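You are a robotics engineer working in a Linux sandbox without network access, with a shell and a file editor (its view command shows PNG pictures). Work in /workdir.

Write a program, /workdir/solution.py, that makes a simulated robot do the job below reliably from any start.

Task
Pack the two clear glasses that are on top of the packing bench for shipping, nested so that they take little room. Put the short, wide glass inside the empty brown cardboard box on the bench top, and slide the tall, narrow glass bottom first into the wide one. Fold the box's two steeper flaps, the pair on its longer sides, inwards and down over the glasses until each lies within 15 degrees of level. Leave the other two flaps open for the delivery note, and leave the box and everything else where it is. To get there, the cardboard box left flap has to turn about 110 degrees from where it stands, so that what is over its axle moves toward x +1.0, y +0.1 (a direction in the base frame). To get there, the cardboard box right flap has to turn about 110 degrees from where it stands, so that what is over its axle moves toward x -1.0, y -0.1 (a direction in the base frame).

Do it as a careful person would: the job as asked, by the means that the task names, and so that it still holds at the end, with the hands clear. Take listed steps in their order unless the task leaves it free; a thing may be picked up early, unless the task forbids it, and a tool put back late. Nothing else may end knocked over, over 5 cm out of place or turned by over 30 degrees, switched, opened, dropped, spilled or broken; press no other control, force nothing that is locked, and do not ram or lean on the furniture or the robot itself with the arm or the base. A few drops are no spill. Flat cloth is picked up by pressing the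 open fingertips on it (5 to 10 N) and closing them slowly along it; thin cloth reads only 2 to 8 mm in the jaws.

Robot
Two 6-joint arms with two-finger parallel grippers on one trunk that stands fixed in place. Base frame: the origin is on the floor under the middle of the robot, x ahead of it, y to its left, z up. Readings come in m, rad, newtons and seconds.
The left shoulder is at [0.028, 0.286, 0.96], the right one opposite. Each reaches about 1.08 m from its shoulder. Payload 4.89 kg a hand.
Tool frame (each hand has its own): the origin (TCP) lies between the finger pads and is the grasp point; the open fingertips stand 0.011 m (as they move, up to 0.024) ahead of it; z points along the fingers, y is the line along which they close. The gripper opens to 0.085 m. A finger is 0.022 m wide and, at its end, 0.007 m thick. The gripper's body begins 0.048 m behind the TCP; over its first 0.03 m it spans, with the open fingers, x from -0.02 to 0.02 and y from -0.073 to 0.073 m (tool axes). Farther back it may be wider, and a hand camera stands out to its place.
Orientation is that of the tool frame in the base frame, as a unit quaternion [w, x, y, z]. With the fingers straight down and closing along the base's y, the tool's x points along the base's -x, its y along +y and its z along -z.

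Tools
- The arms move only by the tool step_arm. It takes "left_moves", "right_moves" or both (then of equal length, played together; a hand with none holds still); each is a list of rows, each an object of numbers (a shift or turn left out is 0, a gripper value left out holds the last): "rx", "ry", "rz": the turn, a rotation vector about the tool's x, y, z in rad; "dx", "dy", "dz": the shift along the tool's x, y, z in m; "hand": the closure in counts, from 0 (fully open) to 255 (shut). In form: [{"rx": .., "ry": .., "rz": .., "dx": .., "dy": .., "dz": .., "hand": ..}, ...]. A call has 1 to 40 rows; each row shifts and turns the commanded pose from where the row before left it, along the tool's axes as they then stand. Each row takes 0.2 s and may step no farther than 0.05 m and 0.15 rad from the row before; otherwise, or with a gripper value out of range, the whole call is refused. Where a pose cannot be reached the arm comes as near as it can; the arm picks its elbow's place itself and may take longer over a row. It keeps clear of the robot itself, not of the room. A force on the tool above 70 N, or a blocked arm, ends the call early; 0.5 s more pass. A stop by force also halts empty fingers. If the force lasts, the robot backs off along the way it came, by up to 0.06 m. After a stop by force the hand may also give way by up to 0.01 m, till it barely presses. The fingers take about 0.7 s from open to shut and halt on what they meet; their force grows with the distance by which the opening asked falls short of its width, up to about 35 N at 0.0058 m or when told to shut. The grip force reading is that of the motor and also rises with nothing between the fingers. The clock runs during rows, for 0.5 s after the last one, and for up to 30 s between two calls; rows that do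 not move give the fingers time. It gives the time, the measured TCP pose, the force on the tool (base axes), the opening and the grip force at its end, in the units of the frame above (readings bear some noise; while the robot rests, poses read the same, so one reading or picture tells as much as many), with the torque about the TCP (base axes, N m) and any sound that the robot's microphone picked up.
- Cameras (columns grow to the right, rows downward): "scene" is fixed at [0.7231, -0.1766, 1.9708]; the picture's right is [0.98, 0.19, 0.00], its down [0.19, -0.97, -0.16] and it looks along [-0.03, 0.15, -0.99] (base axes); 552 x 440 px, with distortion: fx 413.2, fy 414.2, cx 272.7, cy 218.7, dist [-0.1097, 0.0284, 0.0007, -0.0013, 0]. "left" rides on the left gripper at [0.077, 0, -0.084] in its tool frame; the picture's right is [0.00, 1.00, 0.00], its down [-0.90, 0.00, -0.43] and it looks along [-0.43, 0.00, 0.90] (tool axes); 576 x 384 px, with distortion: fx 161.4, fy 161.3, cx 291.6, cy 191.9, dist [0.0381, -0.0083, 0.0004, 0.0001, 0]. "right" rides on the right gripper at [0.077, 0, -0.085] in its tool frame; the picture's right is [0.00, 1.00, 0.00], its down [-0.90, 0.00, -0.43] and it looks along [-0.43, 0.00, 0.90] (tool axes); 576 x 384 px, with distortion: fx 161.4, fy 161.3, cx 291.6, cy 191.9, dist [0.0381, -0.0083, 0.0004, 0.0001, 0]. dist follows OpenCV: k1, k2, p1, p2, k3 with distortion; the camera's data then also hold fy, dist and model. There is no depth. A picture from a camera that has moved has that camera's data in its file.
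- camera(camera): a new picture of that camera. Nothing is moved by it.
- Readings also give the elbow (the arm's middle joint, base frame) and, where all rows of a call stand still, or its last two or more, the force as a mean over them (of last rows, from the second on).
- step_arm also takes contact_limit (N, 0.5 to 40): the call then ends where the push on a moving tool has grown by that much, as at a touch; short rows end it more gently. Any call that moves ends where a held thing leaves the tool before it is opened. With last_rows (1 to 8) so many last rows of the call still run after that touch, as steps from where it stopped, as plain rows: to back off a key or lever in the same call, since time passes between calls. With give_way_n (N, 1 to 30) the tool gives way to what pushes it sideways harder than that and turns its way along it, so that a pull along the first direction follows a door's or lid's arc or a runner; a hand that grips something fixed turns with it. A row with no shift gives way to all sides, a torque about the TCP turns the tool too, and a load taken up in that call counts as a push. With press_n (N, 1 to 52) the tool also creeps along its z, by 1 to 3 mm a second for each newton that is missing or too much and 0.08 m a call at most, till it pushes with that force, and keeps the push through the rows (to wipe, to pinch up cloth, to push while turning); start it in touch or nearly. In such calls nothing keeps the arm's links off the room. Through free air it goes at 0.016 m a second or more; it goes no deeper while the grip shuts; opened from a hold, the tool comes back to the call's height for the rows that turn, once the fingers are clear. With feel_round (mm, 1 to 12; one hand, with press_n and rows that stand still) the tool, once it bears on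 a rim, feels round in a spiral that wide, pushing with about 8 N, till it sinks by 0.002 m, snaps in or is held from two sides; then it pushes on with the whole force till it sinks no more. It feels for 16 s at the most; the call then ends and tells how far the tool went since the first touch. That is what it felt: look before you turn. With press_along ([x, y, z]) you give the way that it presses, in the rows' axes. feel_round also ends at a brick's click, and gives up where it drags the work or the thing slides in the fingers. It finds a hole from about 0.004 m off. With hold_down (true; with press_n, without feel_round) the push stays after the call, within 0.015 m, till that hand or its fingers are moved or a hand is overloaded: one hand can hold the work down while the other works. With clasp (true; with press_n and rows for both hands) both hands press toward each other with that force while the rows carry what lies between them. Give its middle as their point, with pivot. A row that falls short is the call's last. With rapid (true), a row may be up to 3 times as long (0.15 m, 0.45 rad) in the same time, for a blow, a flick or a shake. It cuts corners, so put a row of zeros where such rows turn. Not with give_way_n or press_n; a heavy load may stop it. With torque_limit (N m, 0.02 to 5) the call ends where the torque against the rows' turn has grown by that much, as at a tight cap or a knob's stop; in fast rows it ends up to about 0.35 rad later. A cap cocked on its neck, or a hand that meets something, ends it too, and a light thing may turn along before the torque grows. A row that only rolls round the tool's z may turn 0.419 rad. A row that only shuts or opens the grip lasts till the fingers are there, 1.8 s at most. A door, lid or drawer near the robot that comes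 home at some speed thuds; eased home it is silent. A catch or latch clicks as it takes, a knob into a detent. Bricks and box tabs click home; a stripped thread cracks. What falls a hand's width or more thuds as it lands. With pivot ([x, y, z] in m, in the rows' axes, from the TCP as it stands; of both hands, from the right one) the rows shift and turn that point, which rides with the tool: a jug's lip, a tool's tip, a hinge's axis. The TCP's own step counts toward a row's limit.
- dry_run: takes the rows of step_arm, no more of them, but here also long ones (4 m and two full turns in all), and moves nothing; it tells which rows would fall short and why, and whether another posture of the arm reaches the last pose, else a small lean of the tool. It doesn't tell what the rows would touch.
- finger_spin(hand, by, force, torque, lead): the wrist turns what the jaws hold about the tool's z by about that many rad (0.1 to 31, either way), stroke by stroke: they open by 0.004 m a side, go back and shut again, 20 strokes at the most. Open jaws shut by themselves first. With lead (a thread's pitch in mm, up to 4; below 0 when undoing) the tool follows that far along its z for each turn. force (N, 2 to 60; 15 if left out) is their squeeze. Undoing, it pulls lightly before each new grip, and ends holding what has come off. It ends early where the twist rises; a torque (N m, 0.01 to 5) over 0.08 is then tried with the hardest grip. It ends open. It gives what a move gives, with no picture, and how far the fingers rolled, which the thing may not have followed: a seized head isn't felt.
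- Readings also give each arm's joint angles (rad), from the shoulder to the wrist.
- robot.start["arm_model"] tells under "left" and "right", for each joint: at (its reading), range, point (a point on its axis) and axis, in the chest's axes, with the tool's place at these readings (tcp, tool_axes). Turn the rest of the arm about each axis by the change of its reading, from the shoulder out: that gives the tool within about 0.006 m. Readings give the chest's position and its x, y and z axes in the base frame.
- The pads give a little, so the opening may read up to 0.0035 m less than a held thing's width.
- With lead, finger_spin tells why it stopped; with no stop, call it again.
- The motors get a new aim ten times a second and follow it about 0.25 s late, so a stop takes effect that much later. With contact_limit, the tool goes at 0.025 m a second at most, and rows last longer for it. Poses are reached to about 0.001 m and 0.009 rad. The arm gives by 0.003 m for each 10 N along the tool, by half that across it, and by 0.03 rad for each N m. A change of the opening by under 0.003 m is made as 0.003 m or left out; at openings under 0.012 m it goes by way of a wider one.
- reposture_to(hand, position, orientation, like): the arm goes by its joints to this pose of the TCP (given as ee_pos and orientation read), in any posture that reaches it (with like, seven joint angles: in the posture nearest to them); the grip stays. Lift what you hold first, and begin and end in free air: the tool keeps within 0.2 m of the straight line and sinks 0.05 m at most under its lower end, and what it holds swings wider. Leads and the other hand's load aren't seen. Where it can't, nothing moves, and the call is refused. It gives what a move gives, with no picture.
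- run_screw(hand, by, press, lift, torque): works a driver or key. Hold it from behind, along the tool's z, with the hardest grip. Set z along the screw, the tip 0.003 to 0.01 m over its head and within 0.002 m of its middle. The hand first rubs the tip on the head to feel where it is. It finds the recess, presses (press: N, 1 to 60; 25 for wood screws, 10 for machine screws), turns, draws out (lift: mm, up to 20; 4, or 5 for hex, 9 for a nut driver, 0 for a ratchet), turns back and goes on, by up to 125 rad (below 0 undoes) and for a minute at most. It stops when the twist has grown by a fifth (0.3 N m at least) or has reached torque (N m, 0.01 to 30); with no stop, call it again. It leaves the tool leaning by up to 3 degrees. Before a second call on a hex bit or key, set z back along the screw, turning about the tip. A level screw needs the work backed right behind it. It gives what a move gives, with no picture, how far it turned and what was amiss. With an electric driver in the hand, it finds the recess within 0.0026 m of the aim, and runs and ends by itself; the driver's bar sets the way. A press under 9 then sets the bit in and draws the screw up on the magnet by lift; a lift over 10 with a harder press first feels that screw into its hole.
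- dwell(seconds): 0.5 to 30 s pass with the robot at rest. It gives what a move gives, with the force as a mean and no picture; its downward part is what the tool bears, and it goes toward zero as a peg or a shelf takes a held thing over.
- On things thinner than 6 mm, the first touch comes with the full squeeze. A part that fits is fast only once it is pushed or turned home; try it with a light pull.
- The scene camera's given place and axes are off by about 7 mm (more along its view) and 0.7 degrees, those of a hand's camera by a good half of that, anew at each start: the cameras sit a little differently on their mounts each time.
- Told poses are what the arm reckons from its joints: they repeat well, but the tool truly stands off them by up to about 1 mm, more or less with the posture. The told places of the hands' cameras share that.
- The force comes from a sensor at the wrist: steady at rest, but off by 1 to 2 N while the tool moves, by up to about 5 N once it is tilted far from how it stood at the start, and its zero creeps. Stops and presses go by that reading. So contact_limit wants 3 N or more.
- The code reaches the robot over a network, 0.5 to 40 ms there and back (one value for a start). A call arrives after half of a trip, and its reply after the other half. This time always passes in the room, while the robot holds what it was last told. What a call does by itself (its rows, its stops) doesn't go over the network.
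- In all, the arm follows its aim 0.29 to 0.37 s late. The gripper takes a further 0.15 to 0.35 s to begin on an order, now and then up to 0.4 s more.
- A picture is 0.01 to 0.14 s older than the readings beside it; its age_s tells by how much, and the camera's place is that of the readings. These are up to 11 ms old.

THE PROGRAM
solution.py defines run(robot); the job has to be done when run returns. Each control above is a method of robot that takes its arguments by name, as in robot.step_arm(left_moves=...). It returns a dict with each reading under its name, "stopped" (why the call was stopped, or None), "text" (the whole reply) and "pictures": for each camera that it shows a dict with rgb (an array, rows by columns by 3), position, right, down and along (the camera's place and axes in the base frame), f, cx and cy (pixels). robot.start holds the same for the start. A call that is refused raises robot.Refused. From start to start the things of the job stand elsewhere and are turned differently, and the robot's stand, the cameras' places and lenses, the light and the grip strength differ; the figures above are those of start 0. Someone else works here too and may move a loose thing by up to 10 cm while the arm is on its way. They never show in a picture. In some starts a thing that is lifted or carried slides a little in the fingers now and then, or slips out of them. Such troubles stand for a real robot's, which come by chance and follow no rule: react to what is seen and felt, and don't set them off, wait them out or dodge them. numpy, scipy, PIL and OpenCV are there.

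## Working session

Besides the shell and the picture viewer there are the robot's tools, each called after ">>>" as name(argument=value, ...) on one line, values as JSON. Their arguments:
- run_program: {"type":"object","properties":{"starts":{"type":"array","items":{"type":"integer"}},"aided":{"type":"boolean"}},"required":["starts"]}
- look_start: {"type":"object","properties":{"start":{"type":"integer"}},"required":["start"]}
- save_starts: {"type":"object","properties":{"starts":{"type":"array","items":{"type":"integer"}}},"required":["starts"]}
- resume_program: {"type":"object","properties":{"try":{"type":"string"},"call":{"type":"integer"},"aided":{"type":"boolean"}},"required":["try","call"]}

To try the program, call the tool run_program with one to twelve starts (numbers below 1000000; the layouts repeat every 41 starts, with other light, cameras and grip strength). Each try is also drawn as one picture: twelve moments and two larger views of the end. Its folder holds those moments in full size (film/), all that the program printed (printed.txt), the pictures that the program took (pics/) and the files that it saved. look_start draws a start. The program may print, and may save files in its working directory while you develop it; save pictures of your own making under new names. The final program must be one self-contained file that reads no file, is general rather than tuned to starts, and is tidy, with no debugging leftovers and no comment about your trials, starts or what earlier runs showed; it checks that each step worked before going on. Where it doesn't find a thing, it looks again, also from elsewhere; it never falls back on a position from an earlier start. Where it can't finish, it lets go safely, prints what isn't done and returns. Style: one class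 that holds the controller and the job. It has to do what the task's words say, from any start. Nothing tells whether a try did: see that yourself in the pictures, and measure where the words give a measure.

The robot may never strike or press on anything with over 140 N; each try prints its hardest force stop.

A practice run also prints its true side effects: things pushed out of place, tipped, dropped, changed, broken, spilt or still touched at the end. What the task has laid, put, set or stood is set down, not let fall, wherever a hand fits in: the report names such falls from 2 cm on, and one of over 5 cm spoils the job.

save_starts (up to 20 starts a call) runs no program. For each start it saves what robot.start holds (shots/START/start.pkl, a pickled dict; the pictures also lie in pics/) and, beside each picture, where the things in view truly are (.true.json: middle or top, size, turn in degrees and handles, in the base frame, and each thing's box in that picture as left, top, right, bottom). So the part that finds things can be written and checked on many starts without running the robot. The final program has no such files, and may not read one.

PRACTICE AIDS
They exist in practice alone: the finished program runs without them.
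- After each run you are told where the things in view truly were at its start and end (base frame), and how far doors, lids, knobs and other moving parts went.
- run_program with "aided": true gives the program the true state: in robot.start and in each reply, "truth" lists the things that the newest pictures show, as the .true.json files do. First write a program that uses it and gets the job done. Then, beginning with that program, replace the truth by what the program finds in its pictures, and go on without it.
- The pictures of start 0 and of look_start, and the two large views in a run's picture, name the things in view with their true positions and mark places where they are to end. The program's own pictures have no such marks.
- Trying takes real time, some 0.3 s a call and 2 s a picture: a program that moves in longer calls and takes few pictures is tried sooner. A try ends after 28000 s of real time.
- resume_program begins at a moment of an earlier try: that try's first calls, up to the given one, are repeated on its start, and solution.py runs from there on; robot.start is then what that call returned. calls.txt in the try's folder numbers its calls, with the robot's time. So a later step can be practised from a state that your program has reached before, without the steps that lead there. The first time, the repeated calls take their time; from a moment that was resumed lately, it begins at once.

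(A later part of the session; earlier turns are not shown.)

```bash
cd /workdir; cat dev/p2_kin.py
```

```text
    # ---------------------------------------------------------------- kinematics

    @staticmethod
    def tool_axes(heading, tilt):
        """Fingers down, closing level, tilted towards the heading, where the camera sits."""
        x = vec(np.cos(tilt) * np.cos(heading), np.cos(tilt) * np.sin(heading), np.sin(tilt))
        z = vec(np.sin(tilt) * np.cos(heading), np.sin(tilt) * np.sin(heading), -np.cos(tilt))
        return np.stack([x, np.cross(z, x), z], -1)

    @staticmethod
    def inverse(hand, position, axes):
        """Joint angles for tool poses, and the reach that is left over."""
        mirror = MIRROR[hand]
        x, z = axes[..., 0] * mirror, axes[..., 2] * mirror
        wrist = position * mirror - TOOL_LENGTH * z - ARM_BASE
        offset = np.minimum(WRIST_OFFSET / np.hypot(wrist[..., 0], wrist[..., 1]), 1)
        pan = np.arctan2(wrist[..., 1], wrist[..., 0]) - np.arcsin(offset)
        ahead, aside = vec(np.cos(pan), np.sin(pan), 0), vec(-np.sin(pan), np.cos(pan), 0)
        link = unit(np.cross(z, aside))
        end = wrist - WRIST_LINK * link
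        out, up = dot(end, ahead), end[..., 2]
        span = np.hypot(out, up)
        bend = (span ** 2 - UPPER_ARM ** 2 - FOREARM ** 2) / (2 * UPPER_ARM * FOREARM)
        elbow = np.arccos(np.clip(bend, -1, 1))
        lift = np.arctan2(out, up) - np.arctan2(FOREARM * np.sin(elbow),
                                                UPPER_ARM + FOREARM * np.cos(elbow))
        pitch = lift + elbow + np.arctan2(link[..., 2], dot(link, ahead))
        swing = np.arccos(np.clip(dot(z, aside), -1, 1))
        roll = np.arctan2(dot(x, np.cross(link, z)), -dot(x, link))
        return vec(pan, lift, elbow, pitch, swing, roll), UPPER_ARM + FOREARM - span

    @staticmethod
    def forward(hand, joints):
        """Tool position and axes, and points along the forearm and the wrist."""
        pan = joints[..., 0]
        lift, elbow, pitch, swing, roll = (joints[..., k, None] for k in range(1, 6))
        ahead, aside = vec(np.cos(pan), np.sin(pan), 0), vec(-np.sin(pan), np.cos(pan), 0)
        knee = ARM_BASE + 0.007 * aside + UPPER_ARM * (np.sin(lift) * ahead + np.cos(lift) * UP)
        end = knee + FOREARM * (np.sin(lift + elbow) * ahead + np.cos(lift + elbow) * UP)
        corner = end + (WRIST_OFFSET - 0.007) * aside
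        link = np.cos(lift + elbow - pitch) * ahead - np.sin(lift + elbow - pitch) * UP
        z = np.cos(swing) * aside + np.sin(swing) * np.cross(aside, link)
        x = np.sin(roll) * np.cross(link, z) - np.cos(roll) * link
        position = corner + WRIST_LINK * link + TOOL_LENGTH * z
        points = ([knee + (end - knee) * share for share in (0.4, 0.55, 0.7, 0.8, 0.9, 1)]
                  + [end + aside * step for step in (-0.018, 0.05, 0.085)]
                  + [corner + link * step for step in (-0.018, 0.015, 0.045, 0.075)])
        mirror = MIRROR[hand]
        x, z = x * mirror, z * mirror
        axes = np.stack([x, np.cross(z, x), z], -1)
        return position * mirror, axes, np.stack(points, -2) * mirror

    @staticmethod
    def fingertip(gap):
        """How far the fingertips stand ahead of the TCP at this opening."""
        return np.sqrt(0.057 ** 2 - (gap / 2 - 0.0057) ** 2) - 0.0325

    @staticmethod
    def upright(tilt):
        """The way up, in the axes of a tool that is tilted this far."""
        return np.array([np.sin(tilt), 0, -np.cos(tilt)])

    def grip_at(self, glass, tilt, share=None):
        """The grip with the pads' middle just under the rim, or at a share of the height."""
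        pad = np.array([0, 0, self.fingertip(2 * glass.radius) - 0.017])
        height = glass.height - glass.pad_depth if share is None else share * glass.height
        return Grip(glass, tilt, pad - height * self.upright(tilt))

    def grip_pose(self, grip, foot, heading):
        """The tool pose at which a gripped glass stands upright on this point."""
        axes = self.tool_axes(heading, grip.tilt)
        return foot - turned(axes, grip.foot), axes

    def lying_grip_pose(self, grip, lying, roll=0.0):
        """The tool pose for a grip on a lying glass, given as its x, y and its mouth's heading."""
        x, y, heading = np.moveaxis(lying, -1, 0)
        lean = Rotation.from_rotvec(vec(roll * np.cos(heading), roll * np.sin(heading), 0))
        axes = lean.as_matrix() @ self.tool_axes(heading + np.pi * (grip.tilt < 0),
                                                 grip.tilt - np.copysign(np.pi / 2, grip.tilt))
        middle = grip.foot + grip.glass.height / 2 * self.upright(grip.tilt)
        return vec(x, y, BENCH_TOP + grip.glass.radius) - turned(axes, middle), axes

    @staticmethod
    def way_up(axes):
        """The steepest way up that is square to the line along which the fingers close."""
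        return unit(UP - axes[..., 2:, 1] * axes[..., 1])

    # ---------------------------------------------------------------- clearance

    def tool_balls(self, gap, grip=None):
        """Balls (x, y, z, radius in tool axes) that fill the hand and its load, pads first."""
        y, tip, shut = gap / 2, self.fingertip(gap), 1 - gap / OPEN_GAP
        if gap == 0:
            balls = [(x, 0, tip - back, 0.0078) for x in (-0.004, 0.004)
                     for back in np.linspace(0.007, 0.034, PAD_BALLS // 2)]
        else:
            balls = [(x, side * (y + 0.004), tip - back, 0.007) for side in SIDES
                     for x in (-0.005, 0.005) for back in (0.006, 0.019)]
        for side in SIDES:
            balls += [(0, side * (y + 0.007), tip - 0.036, 0.012),
                      (0, side * (y + 0.015), tip - 0.05, 0.017),
                      (0, side * (y / 2 + 0.041 - 0.002 * shut), -0.062 + 0.018 * shut, 0.013),
                      (0, side * (0.058 - 0.006 * shut), -0.084 + 0.021 * shut, 0.014),
                      (0, side * (y / 2 + 0.01), tip / 2 - 0.06, 0.021),
                      (0, side * 0.026, -0.085, 0.024)]
        balls += [(0, 0, -0.09, 0.033), (0.08, -0.008, -0.096, 0.025), (0.08, 0.008, -0.096, 0.025),
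                  (0.052, 0, -0.115, 0.018)]
        balls += [(0, 0, z, 0.04) for z in (-0.12, -0.15, -0.18, -0.21, -0.24, -0.262)]
        if grip is not None:
            radius, height = grip.glass.radius, grip.glass.height
            up, across = self.upright(grip.tilt), self.upright(grip.tilt + np.pi / 2)
            balls += [(*(grip.foot + up * rise), radius)
                      for rise in np.linspace(radius, height - radius / 2, 4)]
            for angle in np.arange(10) * np.pi / 5:
                out = (radius - 0.009) * (np.cos(angle) * across + [0, np.sin(angle), 0])
                balls.append((*(grip.foot + out + 0.008 * up), 0.009))
        return np.array(balls)

    def arm_balls(self, hand, joints, balls):
        """Centres and radii of the balls of hand, wrist and forearm at these joint angles."""
        position, axes, points = self.forward(hand, joints)
        tool = position[..., None, :] + balls[:, :3] @ np.swapaxes(axes, -1, -2)
        radii = np.r_[balls[:, 3], ARM_RADII]
        return np.concatenate([tool, points], -2).astype(np.float32), radii.astype(np.float32)

    @staticmethod
    def box_axes(box):
        yaw = box[..., 2]
        return vec(np.cos(yaw), np.sin(yaw), 0), vec(-np.sin(yaw), np.cos(yaw), 0)

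    def box_coordinates(self, points):
        x, y = points[..., 0] - float(self.box[0]), points[..., 1] - float(self.box[1])
        cos, sin = float(np.cos(self.box[2])), float(np.sin(self.box[2]))
        return x * cos + y * sin, y * cos - x * sin, points[..., 2] - BOX_TOP

    @staticmethod
    def board_distance(out, along, rise, angle, length, half_width):
        """Distance to a board that leans outward by an angle from a hinge at the origin."""
        sin, cos = np.sin(angle, dtype=np.float32), np.cos(angle, dtype=np.float32)
        return beyond(np.abs(out * sin + rise * cos - length / 2) - length / 2,
                      np.abs(along) - half_width, np.abs(out * cos - rise * sin) - 0.002)

    def flap_distance(self, points, side, angle):
        u, v, rise = self.box_coordinates(points)
        return self.board_distance(side * u - HALF_U, v, rise, angle, FLAP_LENGTH, HALF_V)

    def room_distance(self, points, ignore=()):
        """Distance from points to the box, the standing glasses and the room."""
        x, y, z = points[..., 0], points[..., 1], points[..., 2]
        tools_x, tools_y, tools_z = BENCH_TOOLS_CORNER
        distances = [WALL_X - x, beyond(SHELF_CORNER[0] - x, SHELF_CORNER[1] - z),
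                     beyond(tools_x - x, tools_y - y, z - tools_z)]
        if self.box is None:
            distances.append(beyond(BENCH_MIDDLE[0] - BENCH_SPAN[0] - x, z - BOX_TOP - FLAP_LENGTH))
        else:
            u, v, rise = self.box_coordinates(points)
            out_u, out_v, wall = np.abs(u) - HALF_U, np.abs(v) - HALF_V, BOX_TOP - BENCH_TOP
            distances += [self.board_distance(out_u, v, rise, np.pi, wall, HALF_V),
                          self.board_distance(out_v, u, rise, np.pi, wall, HALF_U),
                          self.board_distance(out_v, u, rise - 0.004, SHALLOW, FLAP_LENGTH, HALF_U)]
            distances += [self.flap_distance(points, side, angle)
                          for side, angle in self.flaps.items() if side not in ignore]
        for glass, foot in self.feet.items():
            if glass not in ignore:
                foot_x, foot_y, foot_z = map(float, foot)
                distances.append(beyond(np.hypot(x - foot_x, y - foot_y) - glass.radius,
                                        z - foot_z - glass.height))
        return np.minimum.reduce(distances)

    @staticmethod
    def joint_margin(joints, spare=np.inf):
        """Room to the joints' limits and to the end of the reach, scaled to weigh as metres."""
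        room = np.minimum(joints - JOINT_LOW, JOINT_HIGH - joints).min(-1)
        return np.minimum(0.25 * (room - 0.03), 3 * (spare - 0.002))

    def clearance(self, hand, joints, balls, ignore=()):
        """The least room round hand and arm. If need be, the forearm may brush a flap's edge."""
        centres, radii = self.arm_balls(hand, joints, balls)
        room = self.room_distance(centres, ignore) - radii
        forearm = np.isclose(radii, FOREARM_RADIUS)
        return np.where(forearm, np.maximum(room, TIGHT + room / 4), room).min(-1)

    # ---------------------------------------------------------------- planning

    def search(self, cost, seeds, spread, rounds=12, count=200, keep=10, shrink=0.75):
        """Minimise a vectorised cost by varying the best candidates ever more finely."""
        pool, costs = seeds, cost(seeds)
        for step in range(rounds):
            best = np.argsort(costs)[:keep]
            pool, costs = pool[best], costs[best]
            noise = self.random.standard_normal((count, pool.shape[1]))
            noise *= self.random.uniform(0.2, 1, (count, 1)) * spread * shrink ** step
            trials = pool[self.random.integers(len(pool), size=count)] + noise
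            pool, costs = np.vstack([pool, trials]), np.r_[costs, cost(trials)]
        return pool[costs.argmin()], costs.min()

    def stroke_margin(self, hand, grip, positions, axes, rise=HOVER):
        """The least room that hand, arm and any load have on their way down to each pose."""
        ignore = () if grip is None else GLASSES if rise > HOVER else (grip.glass,)
        balls = self.tool_balls(OPEN_GAP, grip)
        margin = np.full(positions.shape[:-1], np.inf)
        for height in np.linspace(rise, 0, 3):
            joints, spare = self.inverse(hand, positions + height * self.way_up(axes), axes)
            margin = np.minimum(margin, self.joint_margin(joints, spare))
            live = margin > -TIGHT
            clear = self.clearance(hand, joints[live], balls, ignore)
            margin[live] = np.minimum(margin[live], clear)
        return self.capped(margin)

    def stances(self, hand, grips, feet, rise=HOVER):
        """For each foot point and grip: the best margin of a vertical stroke, and its heading."""
        margins = np.empty((len(feet), len(grips), len(HEADINGS)))
        for index, grip in enumerate(grips):
            positions, axes = self.grip_pose(grip, feet[:, None], HEADINGS)
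            awkwardness = 0.004 * abs(grip.tilt - 0.25)
            margins[:, index] = self.stroke_margin(hand, grip, positions, axes, rise) - awkwardness
        return margins.max(-1), HEADINGS[margins.argmax(-1)]

    @staticmethod
    def capped(margin):
        return np.minimum(margin, AMPLE + 0.1 * (margin - AMPLE))

    def route(self, hand, goal, gap):
        """Dense joint angles from the present aim to a goal and their clearances, or None."""
        start = self.inverse(hand, *self.aim[hand])[0]
        balls = self.tool_balls(gap, self.held)
        ends, radii = self.arm_balls(hand, np.array([start, goal]), balls)
        end_low = (ends[..., 2] - radii).min(-1)
        end_places, end_axes, _ = self.forward(hand, np.array([start, goal]))

        def spread_out(vias, steps):
            vias = vias.reshape(len(vias), -1, 6)
            knots = np.concatenate([np.tile(start, (len(vias), 1, 1)), vias,
                                    np.tile(goal, (len(vias), 1, 1))], 1)
            at = np.linspace(0, knots.shape[1] - 1, steps * (knots.shape[1] - 1) + 1)
            weights = np.maximum(1 - np.abs(at[:, None] - np.arange(knots.shape[1])), 0)
            return weights @ knots

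        def assess(paths):
            position, axes, _ = self.forward(hand, paths)
            centres, radii = self.arm_balls(hand, paths, balls)
            clear = (self.room_distance(centres) - radii).min(-1)
            away = np.linalg.norm(position[..., None, :2] - end_places[:, :2], axis=-1)
            floor = np.minimum(CLUTTER_TOP, (end_low - 0.035 + away).min(-1))
            clear = np.minimum(clear, (centres[..., 2] - radii).min(-1) - floor)
            return np.minimum(clear, self.joint_margin(paths) + 0.01), position, axes

        def cost(vias):
            paths = spread_out(vias, 10)
            clear, position, axes = assess(paths)
            strides = np.linalg.norm(np.diff(position, axis=1), axis=-1)
            worry = (np.maximum(0.045 - clear, 0) / 0.03) ** 4
            worry += 20 * np.maximum(0.2 - paths[..., 2], 0) / 0.2
            if self.held is not None:  # keep the glass upright, and back from the bench's edge
                worry += 20 * np.maximum(0.93 - axes[..., 2, :] @ end_axes[1, 2], 0)
                worry += 30 * np.maximum(min(*end_places[:, 0], CARRY_X) - position[..., 0], 0)
            length = np.linalg.norm(np.diff(paths, axis=1), axis=-1).sum(-1)
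            return (((strides + 0.004) * (worry[:, 1:] + worry[:, :-1])).sum(-1)
                    + 3 * (strides ** 2).sum(-1) + 0.03 * length)

        spread = np.tile([0.1, 0.12, 0.2, 0.2, 0.15, 0.3], 3)
        for attempt in range(3):
            count = 300 * (attempt + 1)
            shares = np.sort(self.random.uniform(-0.4, 1.4, (count, 3, 1)).clip(0, 1), 1)
            raised = self.random.uniform(0, 0.55, (count, 3, 1)) * [0, -1, 0, -0.6, 0, 0]
            drawn_in = self.random.uniform(0, 0.5, (count, 3, 1)) * [0, -0.5, 1, 0.5, 0, 0]
            seeds = (start + shares * (goal - start) + raised + drawn_in).reshape(count, -1)
            seeds[0] = np.linspace(start, goal, 5)[1:-1].ravel()
            vias, _ = self.search(cost, seeds, spread, rounds=16 + 6 * attempt, count=110,
                                  keep=6, shrink=0.91)
            path = spread_out(vias[None], 60)[0]
            clear = assess(path[None])[0][0]
            wanted = min(clear[0] - 0.004, clear[-1] - 0.004, ROOMY if attempt == 0 else 2 * TIGHT)
            if clear.min() >= wanted:
                return path, clear
        return None

    def box_spots(self):
        """Foot points on the floor of the box, and how far each is from its middle."""
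        u, v = grid(np.linspace(-0.048, 0.048, 13), np.linspace(-0.066, 0.066, 17)).T
        across, along = self.box_axes(self.box)
        feet = [*self.box[:2], BOX_FLOOR] + u[:, None] * across + v[:, None] * along
        return feet, np.hypot(u, v)

    def targets(self, hand, grips):
        """Where the gripped glass can be put in the box: feet, margins and headings."""
        if grips[0].glass is TALL:
            feet = self.feet[WIDE][None] + NESTED_RISE * UP
            return (feet, *self.stances(hand, grips, feet, self.nesting_rise()))
        feet, off_centre = self.box_spots()
        margins, headings = self.stances(hand, grips, feet)
        live = margins.max(-1) > max(0, margins.max() - 0.015)
        nesting = np.zeros(len(feet))
        nesting[live] = self.stances(hand, [self.grip_at(TALL, tilt) for tilt in NESTING_TILTS],
                                     feet[live] + NESTED_RISE * UP, self.nesting_rise())[0].max(-1)
        margins = np.minimum(margins, nesting[:, None] + 0.003) - 0.03 * off_centre[:, None]
        return feet, margins, headings

    @staticmethod
    def nesting_rise():
        return WIDE.height - NESTED_RISE + 0.018

    def plan_transfer(self, glass):
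        """Hand, grip and heading to take a glass with, and a spot to set it down on the way.

        The spot is None where one grip serves both to take the glass and to pack it.
        """
        grips = [self.grip_at(glass, tilt) for tilt in TILTS]
        picks, headings = np.swapaxes([self.stances(hand, grips, self.feet[glass][None])
                                       for hand in HANDS], 0, 1)[:, :, 0]
        picks = np.minimum(picks, np.where(TILTS < LOW_CAMERA, TIGHT, np.inf))
        puts = np.array([self.targets(hand, grips)[1].max(0) for hand in HANDS])
        values, relayed = np.minimum(picks, puts), None
        if values.max() < min(ROOMY, puts.max()) - 0.004:
            spots = self.free_spots(glass)
            stances = np.array([self.stances(hand, grips, spots)[0] for hand in HANDS])
            onward = np.minimum(stances, puts[:, None]).max((0, 2))
            way = np.linalg.norm(spots - self.feet[glass], axis=1)
            via = np.minimum(stances, onward[:, None]) - 0.005 * way[:, None]
            better = np.minimum(picks + 0.008, via.max(1)) + 0.1 * np.minimum(picks, AMPLE)
            if better.max() > values.max() + 0.006:
                values, relayed = better, spots[via.argmax(1)]
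        best = np.unravel_index(values.argmax(), values.shape)
        print('DBG transfer', glass.name, HANDS[best[0]], 'tilt', np.degrees(TILTS[best[1]]).round(), 'value', values.max().round(4), 'pick', picks[best].round(4), 'relay', None if relayed is None else relayed[best])
        if min(values[best], picks[best]) < -TIGHT:
            raise RuntimeError(f"no hand has room to move the {glass.name}")
        spot = None if relayed is None else relayed[best]
        return HANDS[best[0]], grips[best[1]], headings[best], spot

    def plan_rescue(self, glass, lying):
        """Hand, grip and roll to take a lying glass with, best of all so as to stand it up."""
        balls = self.tool_balls(OPEN_GAP)
        options, values = [], []
        for hand, shape in product(HANDS, LYING_GRIPS):
            grip = self.grip_at(glass, *shape)
            positions, axes = self.lying_grip_pose(grip, lying, ROLLS)
            lowest = (positions[:, 2:] + axes[:, 2] @ balls[:, :3].T - balls[:, 3]).min(-1)
            margins = self.stroke_margin(hand, None, positions, axes)
            merits = (np.minimum(margins, ROOMY) + 0.012 * (abs(grip.tilt) < STANDING_TILT)
                      - 0.008 * np.abs(ROLLS) - 0.003 * abs(np.cos(grip.tilt))
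                      - 0.002 * self.is_parked(hand))
            options += [(hand, grip, roll) for roll in ROLLS]
            values += list(np.where((margins > 0) & (lowest > BENCH_TOP), merits, -np.inf))
        if max(values) == -np.inf:
            raise RuntimeError(f"the {glass.name} has fallen where no hand can take it")
        print('DBG rescue', options[np.argmax(values)][0], options[np.argmax(values)][1].tilt, options[np.argmax(values)][2].round(2), max(values).round(4))
        return options[np.argmax(values)]

    def free_spots(self, glass):
        """The spots on the bench that are clear of the box and of the other glass."""
        room = self.room_distance(self.spots + 0.05 * UP, (glass,))
        return self.spots[room > min(0.06, room.max() - 0.01)]

    def fold_poses(self, side, shapes, angles):
        """Tool poses that keep the shut fingers on a flap's outer face as it passes the angles.

        A shape holds three knots: the fingertip's place along and from the hinge, the
        fingers' lean towards x and y, and the camera's heading.
        """
        at = 2 * (angles[0] - angles) / (angles[0] - angles[-1])
        weights = np.maximum(1 - np.abs(at[:, None] - np.arange(3)), 0)
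        blended = weights @ shapes.reshape(-1, 3, 5)
        along, reach, lean_x, lean_y, heading = np.moveaxis(blended, -1, 0)
        lean = Rotation.from_rotvec(vec(lean_y, -lean_x, 0).reshape(-1, 3)).as_matrix()
        axes = lean.reshape(*along.shape, 3, 3) @ self.tool_axes(heading, 0.0)
        across, hinge = self.box_axes(self.box)
        sin, cos = np.sin(angles)[:, None], np.cos(angles)[:, None]
        radial, normal = side * sin * across + cos * UP, side * cos * across - sin * UP
        tip = np.array([0, 0, self.fingertip(0) - 0.007])
        pads = self.tool_balls(0)[:PAD_BALLS]
        offsets = (pads[:, :3] - tip) @ np.swapaxes(axes, -1, -2)
        off_edge = beyond(reach[..., None] + dot(offsets, radial[:, None]) - FLAP_LENGTH,
                          np.abs(along[..., None] + offsets @ hinge) - FLAP_HALF_WIDTH)
        bulge = np.sqrt(np.maximum(pads[:, 3] ** 2 - off_edge ** 2, 0))
        stand_off = bulge - dot(offsets, normal[:, None])
        stand_off = np.where(off_edge < pads[:, 3], stand_off, 0).max(-1) + 0.002
        contact = ([*self.box[:2], BOX_TOP] + side * HALF_U * across + along[..., None] * hinge
                   + reach[..., None] * radial + stand_off[..., None] * normal)
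        inset = np.minimum.reduce([FLAP_LENGTH - reach, reach - 0.05,
                                   FLAP_HALF_WIDTH - np.abs(along)])
        return contact - turned(axes, tip), axes, inset, dot(axes[..., 2], normal)

    def plan_fold(self, hand, side):
        """The best stroke of this hand for folding a flap: its margin, positions and axes."""
        first = self.flaps[side] + np.radians(8)
        angles = np.linspace(first, FOLDED, 13)
        balls = self.tool_balls(0)
        folded = [-side] if self.flaps[-side] < FOLDED_ENOUGH else []
        allowance = np.where(np.arange(len(balls) + len(ARM_RADII)) < FINGER_BALLS, 0.014, 0.004)

        def margins(shapes):
            position, axes, inset, hooking = self.fold_poses(side, shapes, angles)
            joints, spare = self.inverse(hand, position, axes)
            centres, radii = self.arm_balls(hand, joints, balls)
            own = self.flap_distance(centres, side, angles[:, None])
            for other in folded:
                own = np.minimum(own, self.flap_distance(centres, other, FOLDED))
            own += allowance - radii
            rest = self.room_distance(centres, (side, *folded)) - radii
            entry = (self.flap_distance(centres[:, :1], side, self.flaps[side]) - radii).min(-1)
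            rest = np.minimum(rest, 3 * (entry[..., None] - TIGHT))
            jump = np.abs(np.diff(joints, axis=1, prepend=joints[:, :1])).max(-1)
            return np.minimum.reduce([rest.min(-1), own[..., PAD_BALLS:].min(-1), inset,
                                      0.06 * (0.9 - hooking), 0.1 * (0.6 - jump),
                                      self.joint_margin(joints, spare)])

        def cost(shapes):
            margin = self.capped(margins(shapes))
            turning = np.abs(np.diff(shapes.reshape(-1, 3, 5)[..., 2:], axis=1)).sum((1, 2))
            leaning = np.abs(shapes.reshape(-1, 3, 5)[..., 2:4]).mean((1, 2))
            return -margin.min(-1) - 0.3 * margin.mean(-1) + 0.0005 * turning + 0.001 * leaning

        knots = self.random.uniform([-0.11, 0.08, -0.3, -0.9, -np.pi],
                                    [0.11, 0.11, 1.0, 0.9, np.pi], (1500, 5))
        seeds = np.tile(knots, 3) * np.r_[np.ones(5), 0.8, 1, 0.8, 0.8, 1, 0.6, 0.9, 0.7, 0.6, 1]
        shape, _ = self.search(cost, seeds, np.tile([0.02, 0.008, 0.15, 0.15, 0.3], 3),
                               rounds=30, count=150, keep=12, shrink=0.93)
        position, axes, _, _ = self.fold_poses(side, shape[None], np.linspace(first, FOLDED, 39))
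        return margins(shape[None]).min(), position[0], axes[0]
```

```bash
cd /workdir; cat dev/p3_move.py; cat dev/p6_dbg.py dev/p7_resume.py dev/p8_drop.py dev/p9_once.py
```

```text
    # ---------------------------------------------------------------- motion

    def measured_pose(self, hand):
        w, x, y, z = self.state[hand + "_orientation"]
        return np.array(self.state[hand + "_ee_pos"]), Rotation.from_quat([x, y, z, w]).as_matrix()

    def gap(self, hand):
        gap = self.state[hand + "_finger_gap"]
        return 0 if gap < 0.005 else min(gap, OPEN_GAP)

    def send(self, hand, poses, **options):
        """Step through the poses, one row each; False if the robot stopped on the way."""
        for first in range(0, len(poses), 40):
            position, axes = self.aim[hand]
            rows = []
            for next_position, next_axes in poses[first:first + 40]:
                step = (*(next_position - position) @ axes,
                        *Rotation.from_matrix(axes.T @ next_axes).as_rotvec())
                rows.append(dict(zip(("dx", "dy", "dz", "rx", "ry", "rz"), map(float, step))))
                position, axes = next_position, next_axes
            self.state = self.robot.step_arm(**{hand + "_moves": rows}, **options)
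            read_position, read_axes = self.measured_pose(hand)
            shift = read_position - position
            turn = Rotation.from_matrix(axes.T @ read_axes).as_rotvec()
            astray = np.linalg.norm(shift) > 0.005 or np.linalg.norm(turn) > 0.03
            print('DBG   send', hand, len(rows), 't', self.state['t'], (shift * 1e3).round(1), (turn * 1e3).round(1), self.state[hand + '_ft_force'], self.state[hand + '_finger_gap'], (self.state['stopped'] or '')[:110], [l for l in self.state['text'].split('\n') if 'sound' in l or 'heard' in l or 'short' in l])
            # Readings are noisy, so the aim only leans towards them unless the arm fell behind.
            position = position + shift * (1 if astray or self.state["stopped"] else 0.3)
            turn *= 1 if np.linalg.norm(turn) > 0.012 else 0.2
            self.aim[hand] = position, axes @ Rotation.from_rotvec(turn).as_matrix()
            if astray or self.state["stopped"]:
                return False
        return True

    def slide(self, hand, goal, step=0.01, **options):
        """Move the tool along a straight line without turning it, and come to rest."""
        position, axes = self.aim[hand]
        points = np.linspace(position, goal, int(np.linalg.norm(goal - position) / step) + 2)
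        return self.send(hand, [(point, axes) for point in (*points[1:], goal)], **options)

    def rise(self, hand, height):
        """Lift the tool straight up, as far as the arm reaches and has room."""
        position, axes = self.aim[hand]
        goals = position + np.linspace(0, height, 12)[:, None] * UP
        joints, spare = self.inverse(hand, goals, axes)
        clear = self.clearance(hand, joints, self.tool_balls(self.gap(hand), self.held), GLASSES)
        free = np.cumprod((spare > 0.002) & (clear > min(clear[0] - 0.004, 0)))
        return self.slide(hand, goals[max(free.sum() - 1, 0)])

    def follow(self, hand, path, clear):
        """Follow dense joint angles, the more slowly the nearer things are, and come to rest."""
        positions, axes, _ = self.forward(hand, path)
        pace = np.clip(0.6 * clear[1:], 0.01, 0.03 if self.held else 0.04)
        turns = Rotation.from_matrix(np.swapaxes(axes[:-1], 1, 2) @ axes[1:]).magnitude()
        rows = np.r_[0, np.cumsum(np.maximum.reduce(
            [np.linalg.norm(np.diff(positions, axis=0), axis=1) / pace, turns / 0.11,
             np.abs(np.diff(path, axis=0)).max(1) / 0.12]) + 1e-9)]
        marks = np.r_[np.linspace(0, rows[-1], int(rows[-1]) + 2)[1:], rows[-1]]
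        joints = vec(*(np.interp(marks, rows, angles) for angles in path.T))
        return self.send(hand, list(zip(*self.forward(hand, joints)[:2])))

    def travel(self, hand, goal, look_before=None):
        """Go to joint angles round all obstacles; False if that didn't come off.

        With look_before, pause that far from the goal and go on only if nothing has moved.
        """
        found = self.route(hand, goal, self.gap(hand))
        if found is None:
            print('DBG no route')
            return False
        path, clear = found
        print('DBG  route', hand, 'clear', (clear[[0, clear.argmin(), -1]] * 1e3).round(1))
        if look_before is not None:
            positions = self.forward(hand, path)[0]
            far = np.flatnonzero(np.linalg.norm(positions - positions[-1], axis=1) > look_before)
            pause = far[-1] if len(far) else 0
            if pause > 0 and not self.follow(hand, path[:pause + 1], clear[:pause + 1]):
                return False
            if self.glance(hand):
                return False
            path, clear = path[pause:], clear[pause:]
        return self.follow(hand, path, clear)

    def set_fingers(self, hand, closure):
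        self.state = self.robot.step_arm(**{hand + "_moves": [{"hand": closure}]})

    def is_parked(self, hand):
        return np.abs(self.inverse(hand, *self.aim[hand])[0] - PARKED)[:5].max() < 0.05

    def park(self, hand):
        """Swing an arm out to its side, clear of the other arm and of the scene camera's view."""
        for _ in range(4):
            if self.is_parked(hand):
                return
            roll = self.inverse(hand, *self.aim[hand])[0][5]
            self.travel(hand, np.r_[PARKED[:5], np.clip(roll, -2.6, 2.6)])
        raise RuntimeError(f"the {hand} arm finds no way back to its side")

    def make_way(self, hand):
        self.park(HANDS[hand == HANDS[0]])



import builtins, pickle as _pickle
_log = open('log.txt', 'w')
def print(*a, **k):
    builtins.print(*a, **k, file=_log, flush=True)
    if not str(a[0]).startswith('DBG') or any(w in str(a[0]) for w in ('no route', 'rescue', 'box moved', 'LOST t', 'LOST sh')):
        builtins.print(str(' '.join(map(str, a)))[:140])
def _look(self, camera):
    import sys
    reply = self.robot.camera(camera=camera)
    self.count = getattr(self, 'count', 0) + 1
    pic = dict(reply['pictures'][camera]); pic['rgb'] = cv2.imencode('.png', pic['rgb'])[1]
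    tag = sys._getframe(1).f_code.co_name + '<' + sys._getframe(2).f_code.co_name
    _pickle.dump(dict(name=camera, pic=pic, truth=reply.get('truth'), state={k: v for k, v in self.state.items() if k != 'pictures'}, aim=self.aim,
                     held=None if self.held is None else (self.held.glass.name, self.held.tilt, self.held.foot), tag=tag,
                     est=dict(box=self.box, flaps=self.flaps, feet={g.name: f for g, f in self.feet.items()}, mount=self.mount, shift=self.scene_shift)), open(f'snap{self.count:03d}_{camera}.pkl', 'wb'))
    print('DBG   look', self.count, camera, tag)
    return self.view(camera, reply['pictures'][camera])
GlassPacker.look = _look


def run(robot):
    """Resume just after a slip: restore what the program knew, then go on with the job."""
    import json
    folder, number, box, hand, name, feet = SETUP
    g = GlassPacker(robot)
    g.box = np.array([*box[:2], (np.radians(box[2]) + np.pi / 2) % np.pi - np.pi / 2])
    pic = json.load(open(f'/workdir/runs/{folder}/pics/{number}_scene.json'))
    pic['rgb'] = cv2.imread(f'/workdir/runs/{folder}/pics/{number}_scene.png')[..., ::-1].copy()
    for k in ('position', 'right', 'down', 'along'): pic[k] = np.array(pic[k], float)
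    aim = dict(g.aim); g.aim = {h: g.forward(h, PARKED)[:2] for h in HANDS}
    g.scene_shift = (g.box - g.fit_box(g.view('scene', pic), g.box)) * [1, 1, 0]
    scene = g.view('scene', pic)
    g.feet = {G: np.array(f) for G, f in zip(GLASSES, feet)}
    g.map_bench(scene); g.aim = aim
    glass = GLASSES[name]; g.forget(glass)
    for G, f in g.feet.items():
        if g.in_box(f): g.boxed.add(G); g.measured.add(G)
    g.held = g.grip_at(glass, np.arccos(-g.aim[hand][1][2, 2]))
    g.state = dict(g.state); g.state.setdefault('pictures', {})
    for h in HANDS:
        if h not in g.state['pictures']: g.state['pictures'][h] = robot.camera(camera=h)['pictures'][h]
    def first(view):
        del g.locate_glasses, g.locate_box, g.sight_glasses, g.map_bench
    g.locate_box = lambda: g.note_slip(hand)
    g.locate_glasses = lambda: [scene]
    g.sight_glasses = lambda *a: True
    g.map_bench = first
    g.run()


def arm_drops(robot, g, rng, wanted, times=9):
    """Practice harness: open the fingers somewhere along a carry of the wanted glass."""
    import sys
    real = robot.step_arm
    left = [times]
    def step_arm(**k):
        key = next(x for x in k if x.endswith('_moves')); rows = k[key]
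        if (left[0] and g.held is not None and g.held.glass is wanted and sys._getframe(2).f_code.co_name == 'follow'
                and len(rows) >= 6 and not any(f.function in ('rescue', 'lay_down') for f in __import__('inspect').stack())):
            left[0] -= 1
            at = int(rng.integers(0, min(len(rows) - 2, 10)))
            rows = [dict(r) for r in rows[:at + 3]]; rows[at]['hand'] = 0; k[key] = rows
            print('DROP', wanted.name, 'row', at)
        return real(**k)
    robot.step_arm = step_arm
    return left


def true_glass(robot, glass):
    name = 'tea glass' if glass is WIDE else 'drinking glass'
    for c in ('scene', 'right', 'left'):
        for t in robot.camera(camera=c).get('truth') or []:
            if t['name'] == name: return t


def run(robot):
    g = GlassPacker(robot)
    rng = np.random.default_rng(int(robot.start['pictures']['scene']['rgb'].sum()))
    wanted = GLASSES[int(rng.random() < 0.4)]
    left = arm_drops(robot, g, rng, wanted, 3)
    real = g.recover
    def recover():
        left[0] = 0
        t = true_glass(robot, wanted); print('TRUE', t and (t['centre'], t['yaw'], t.get('tilt')))
        real()
    g.recover = recover
    g.run()
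```

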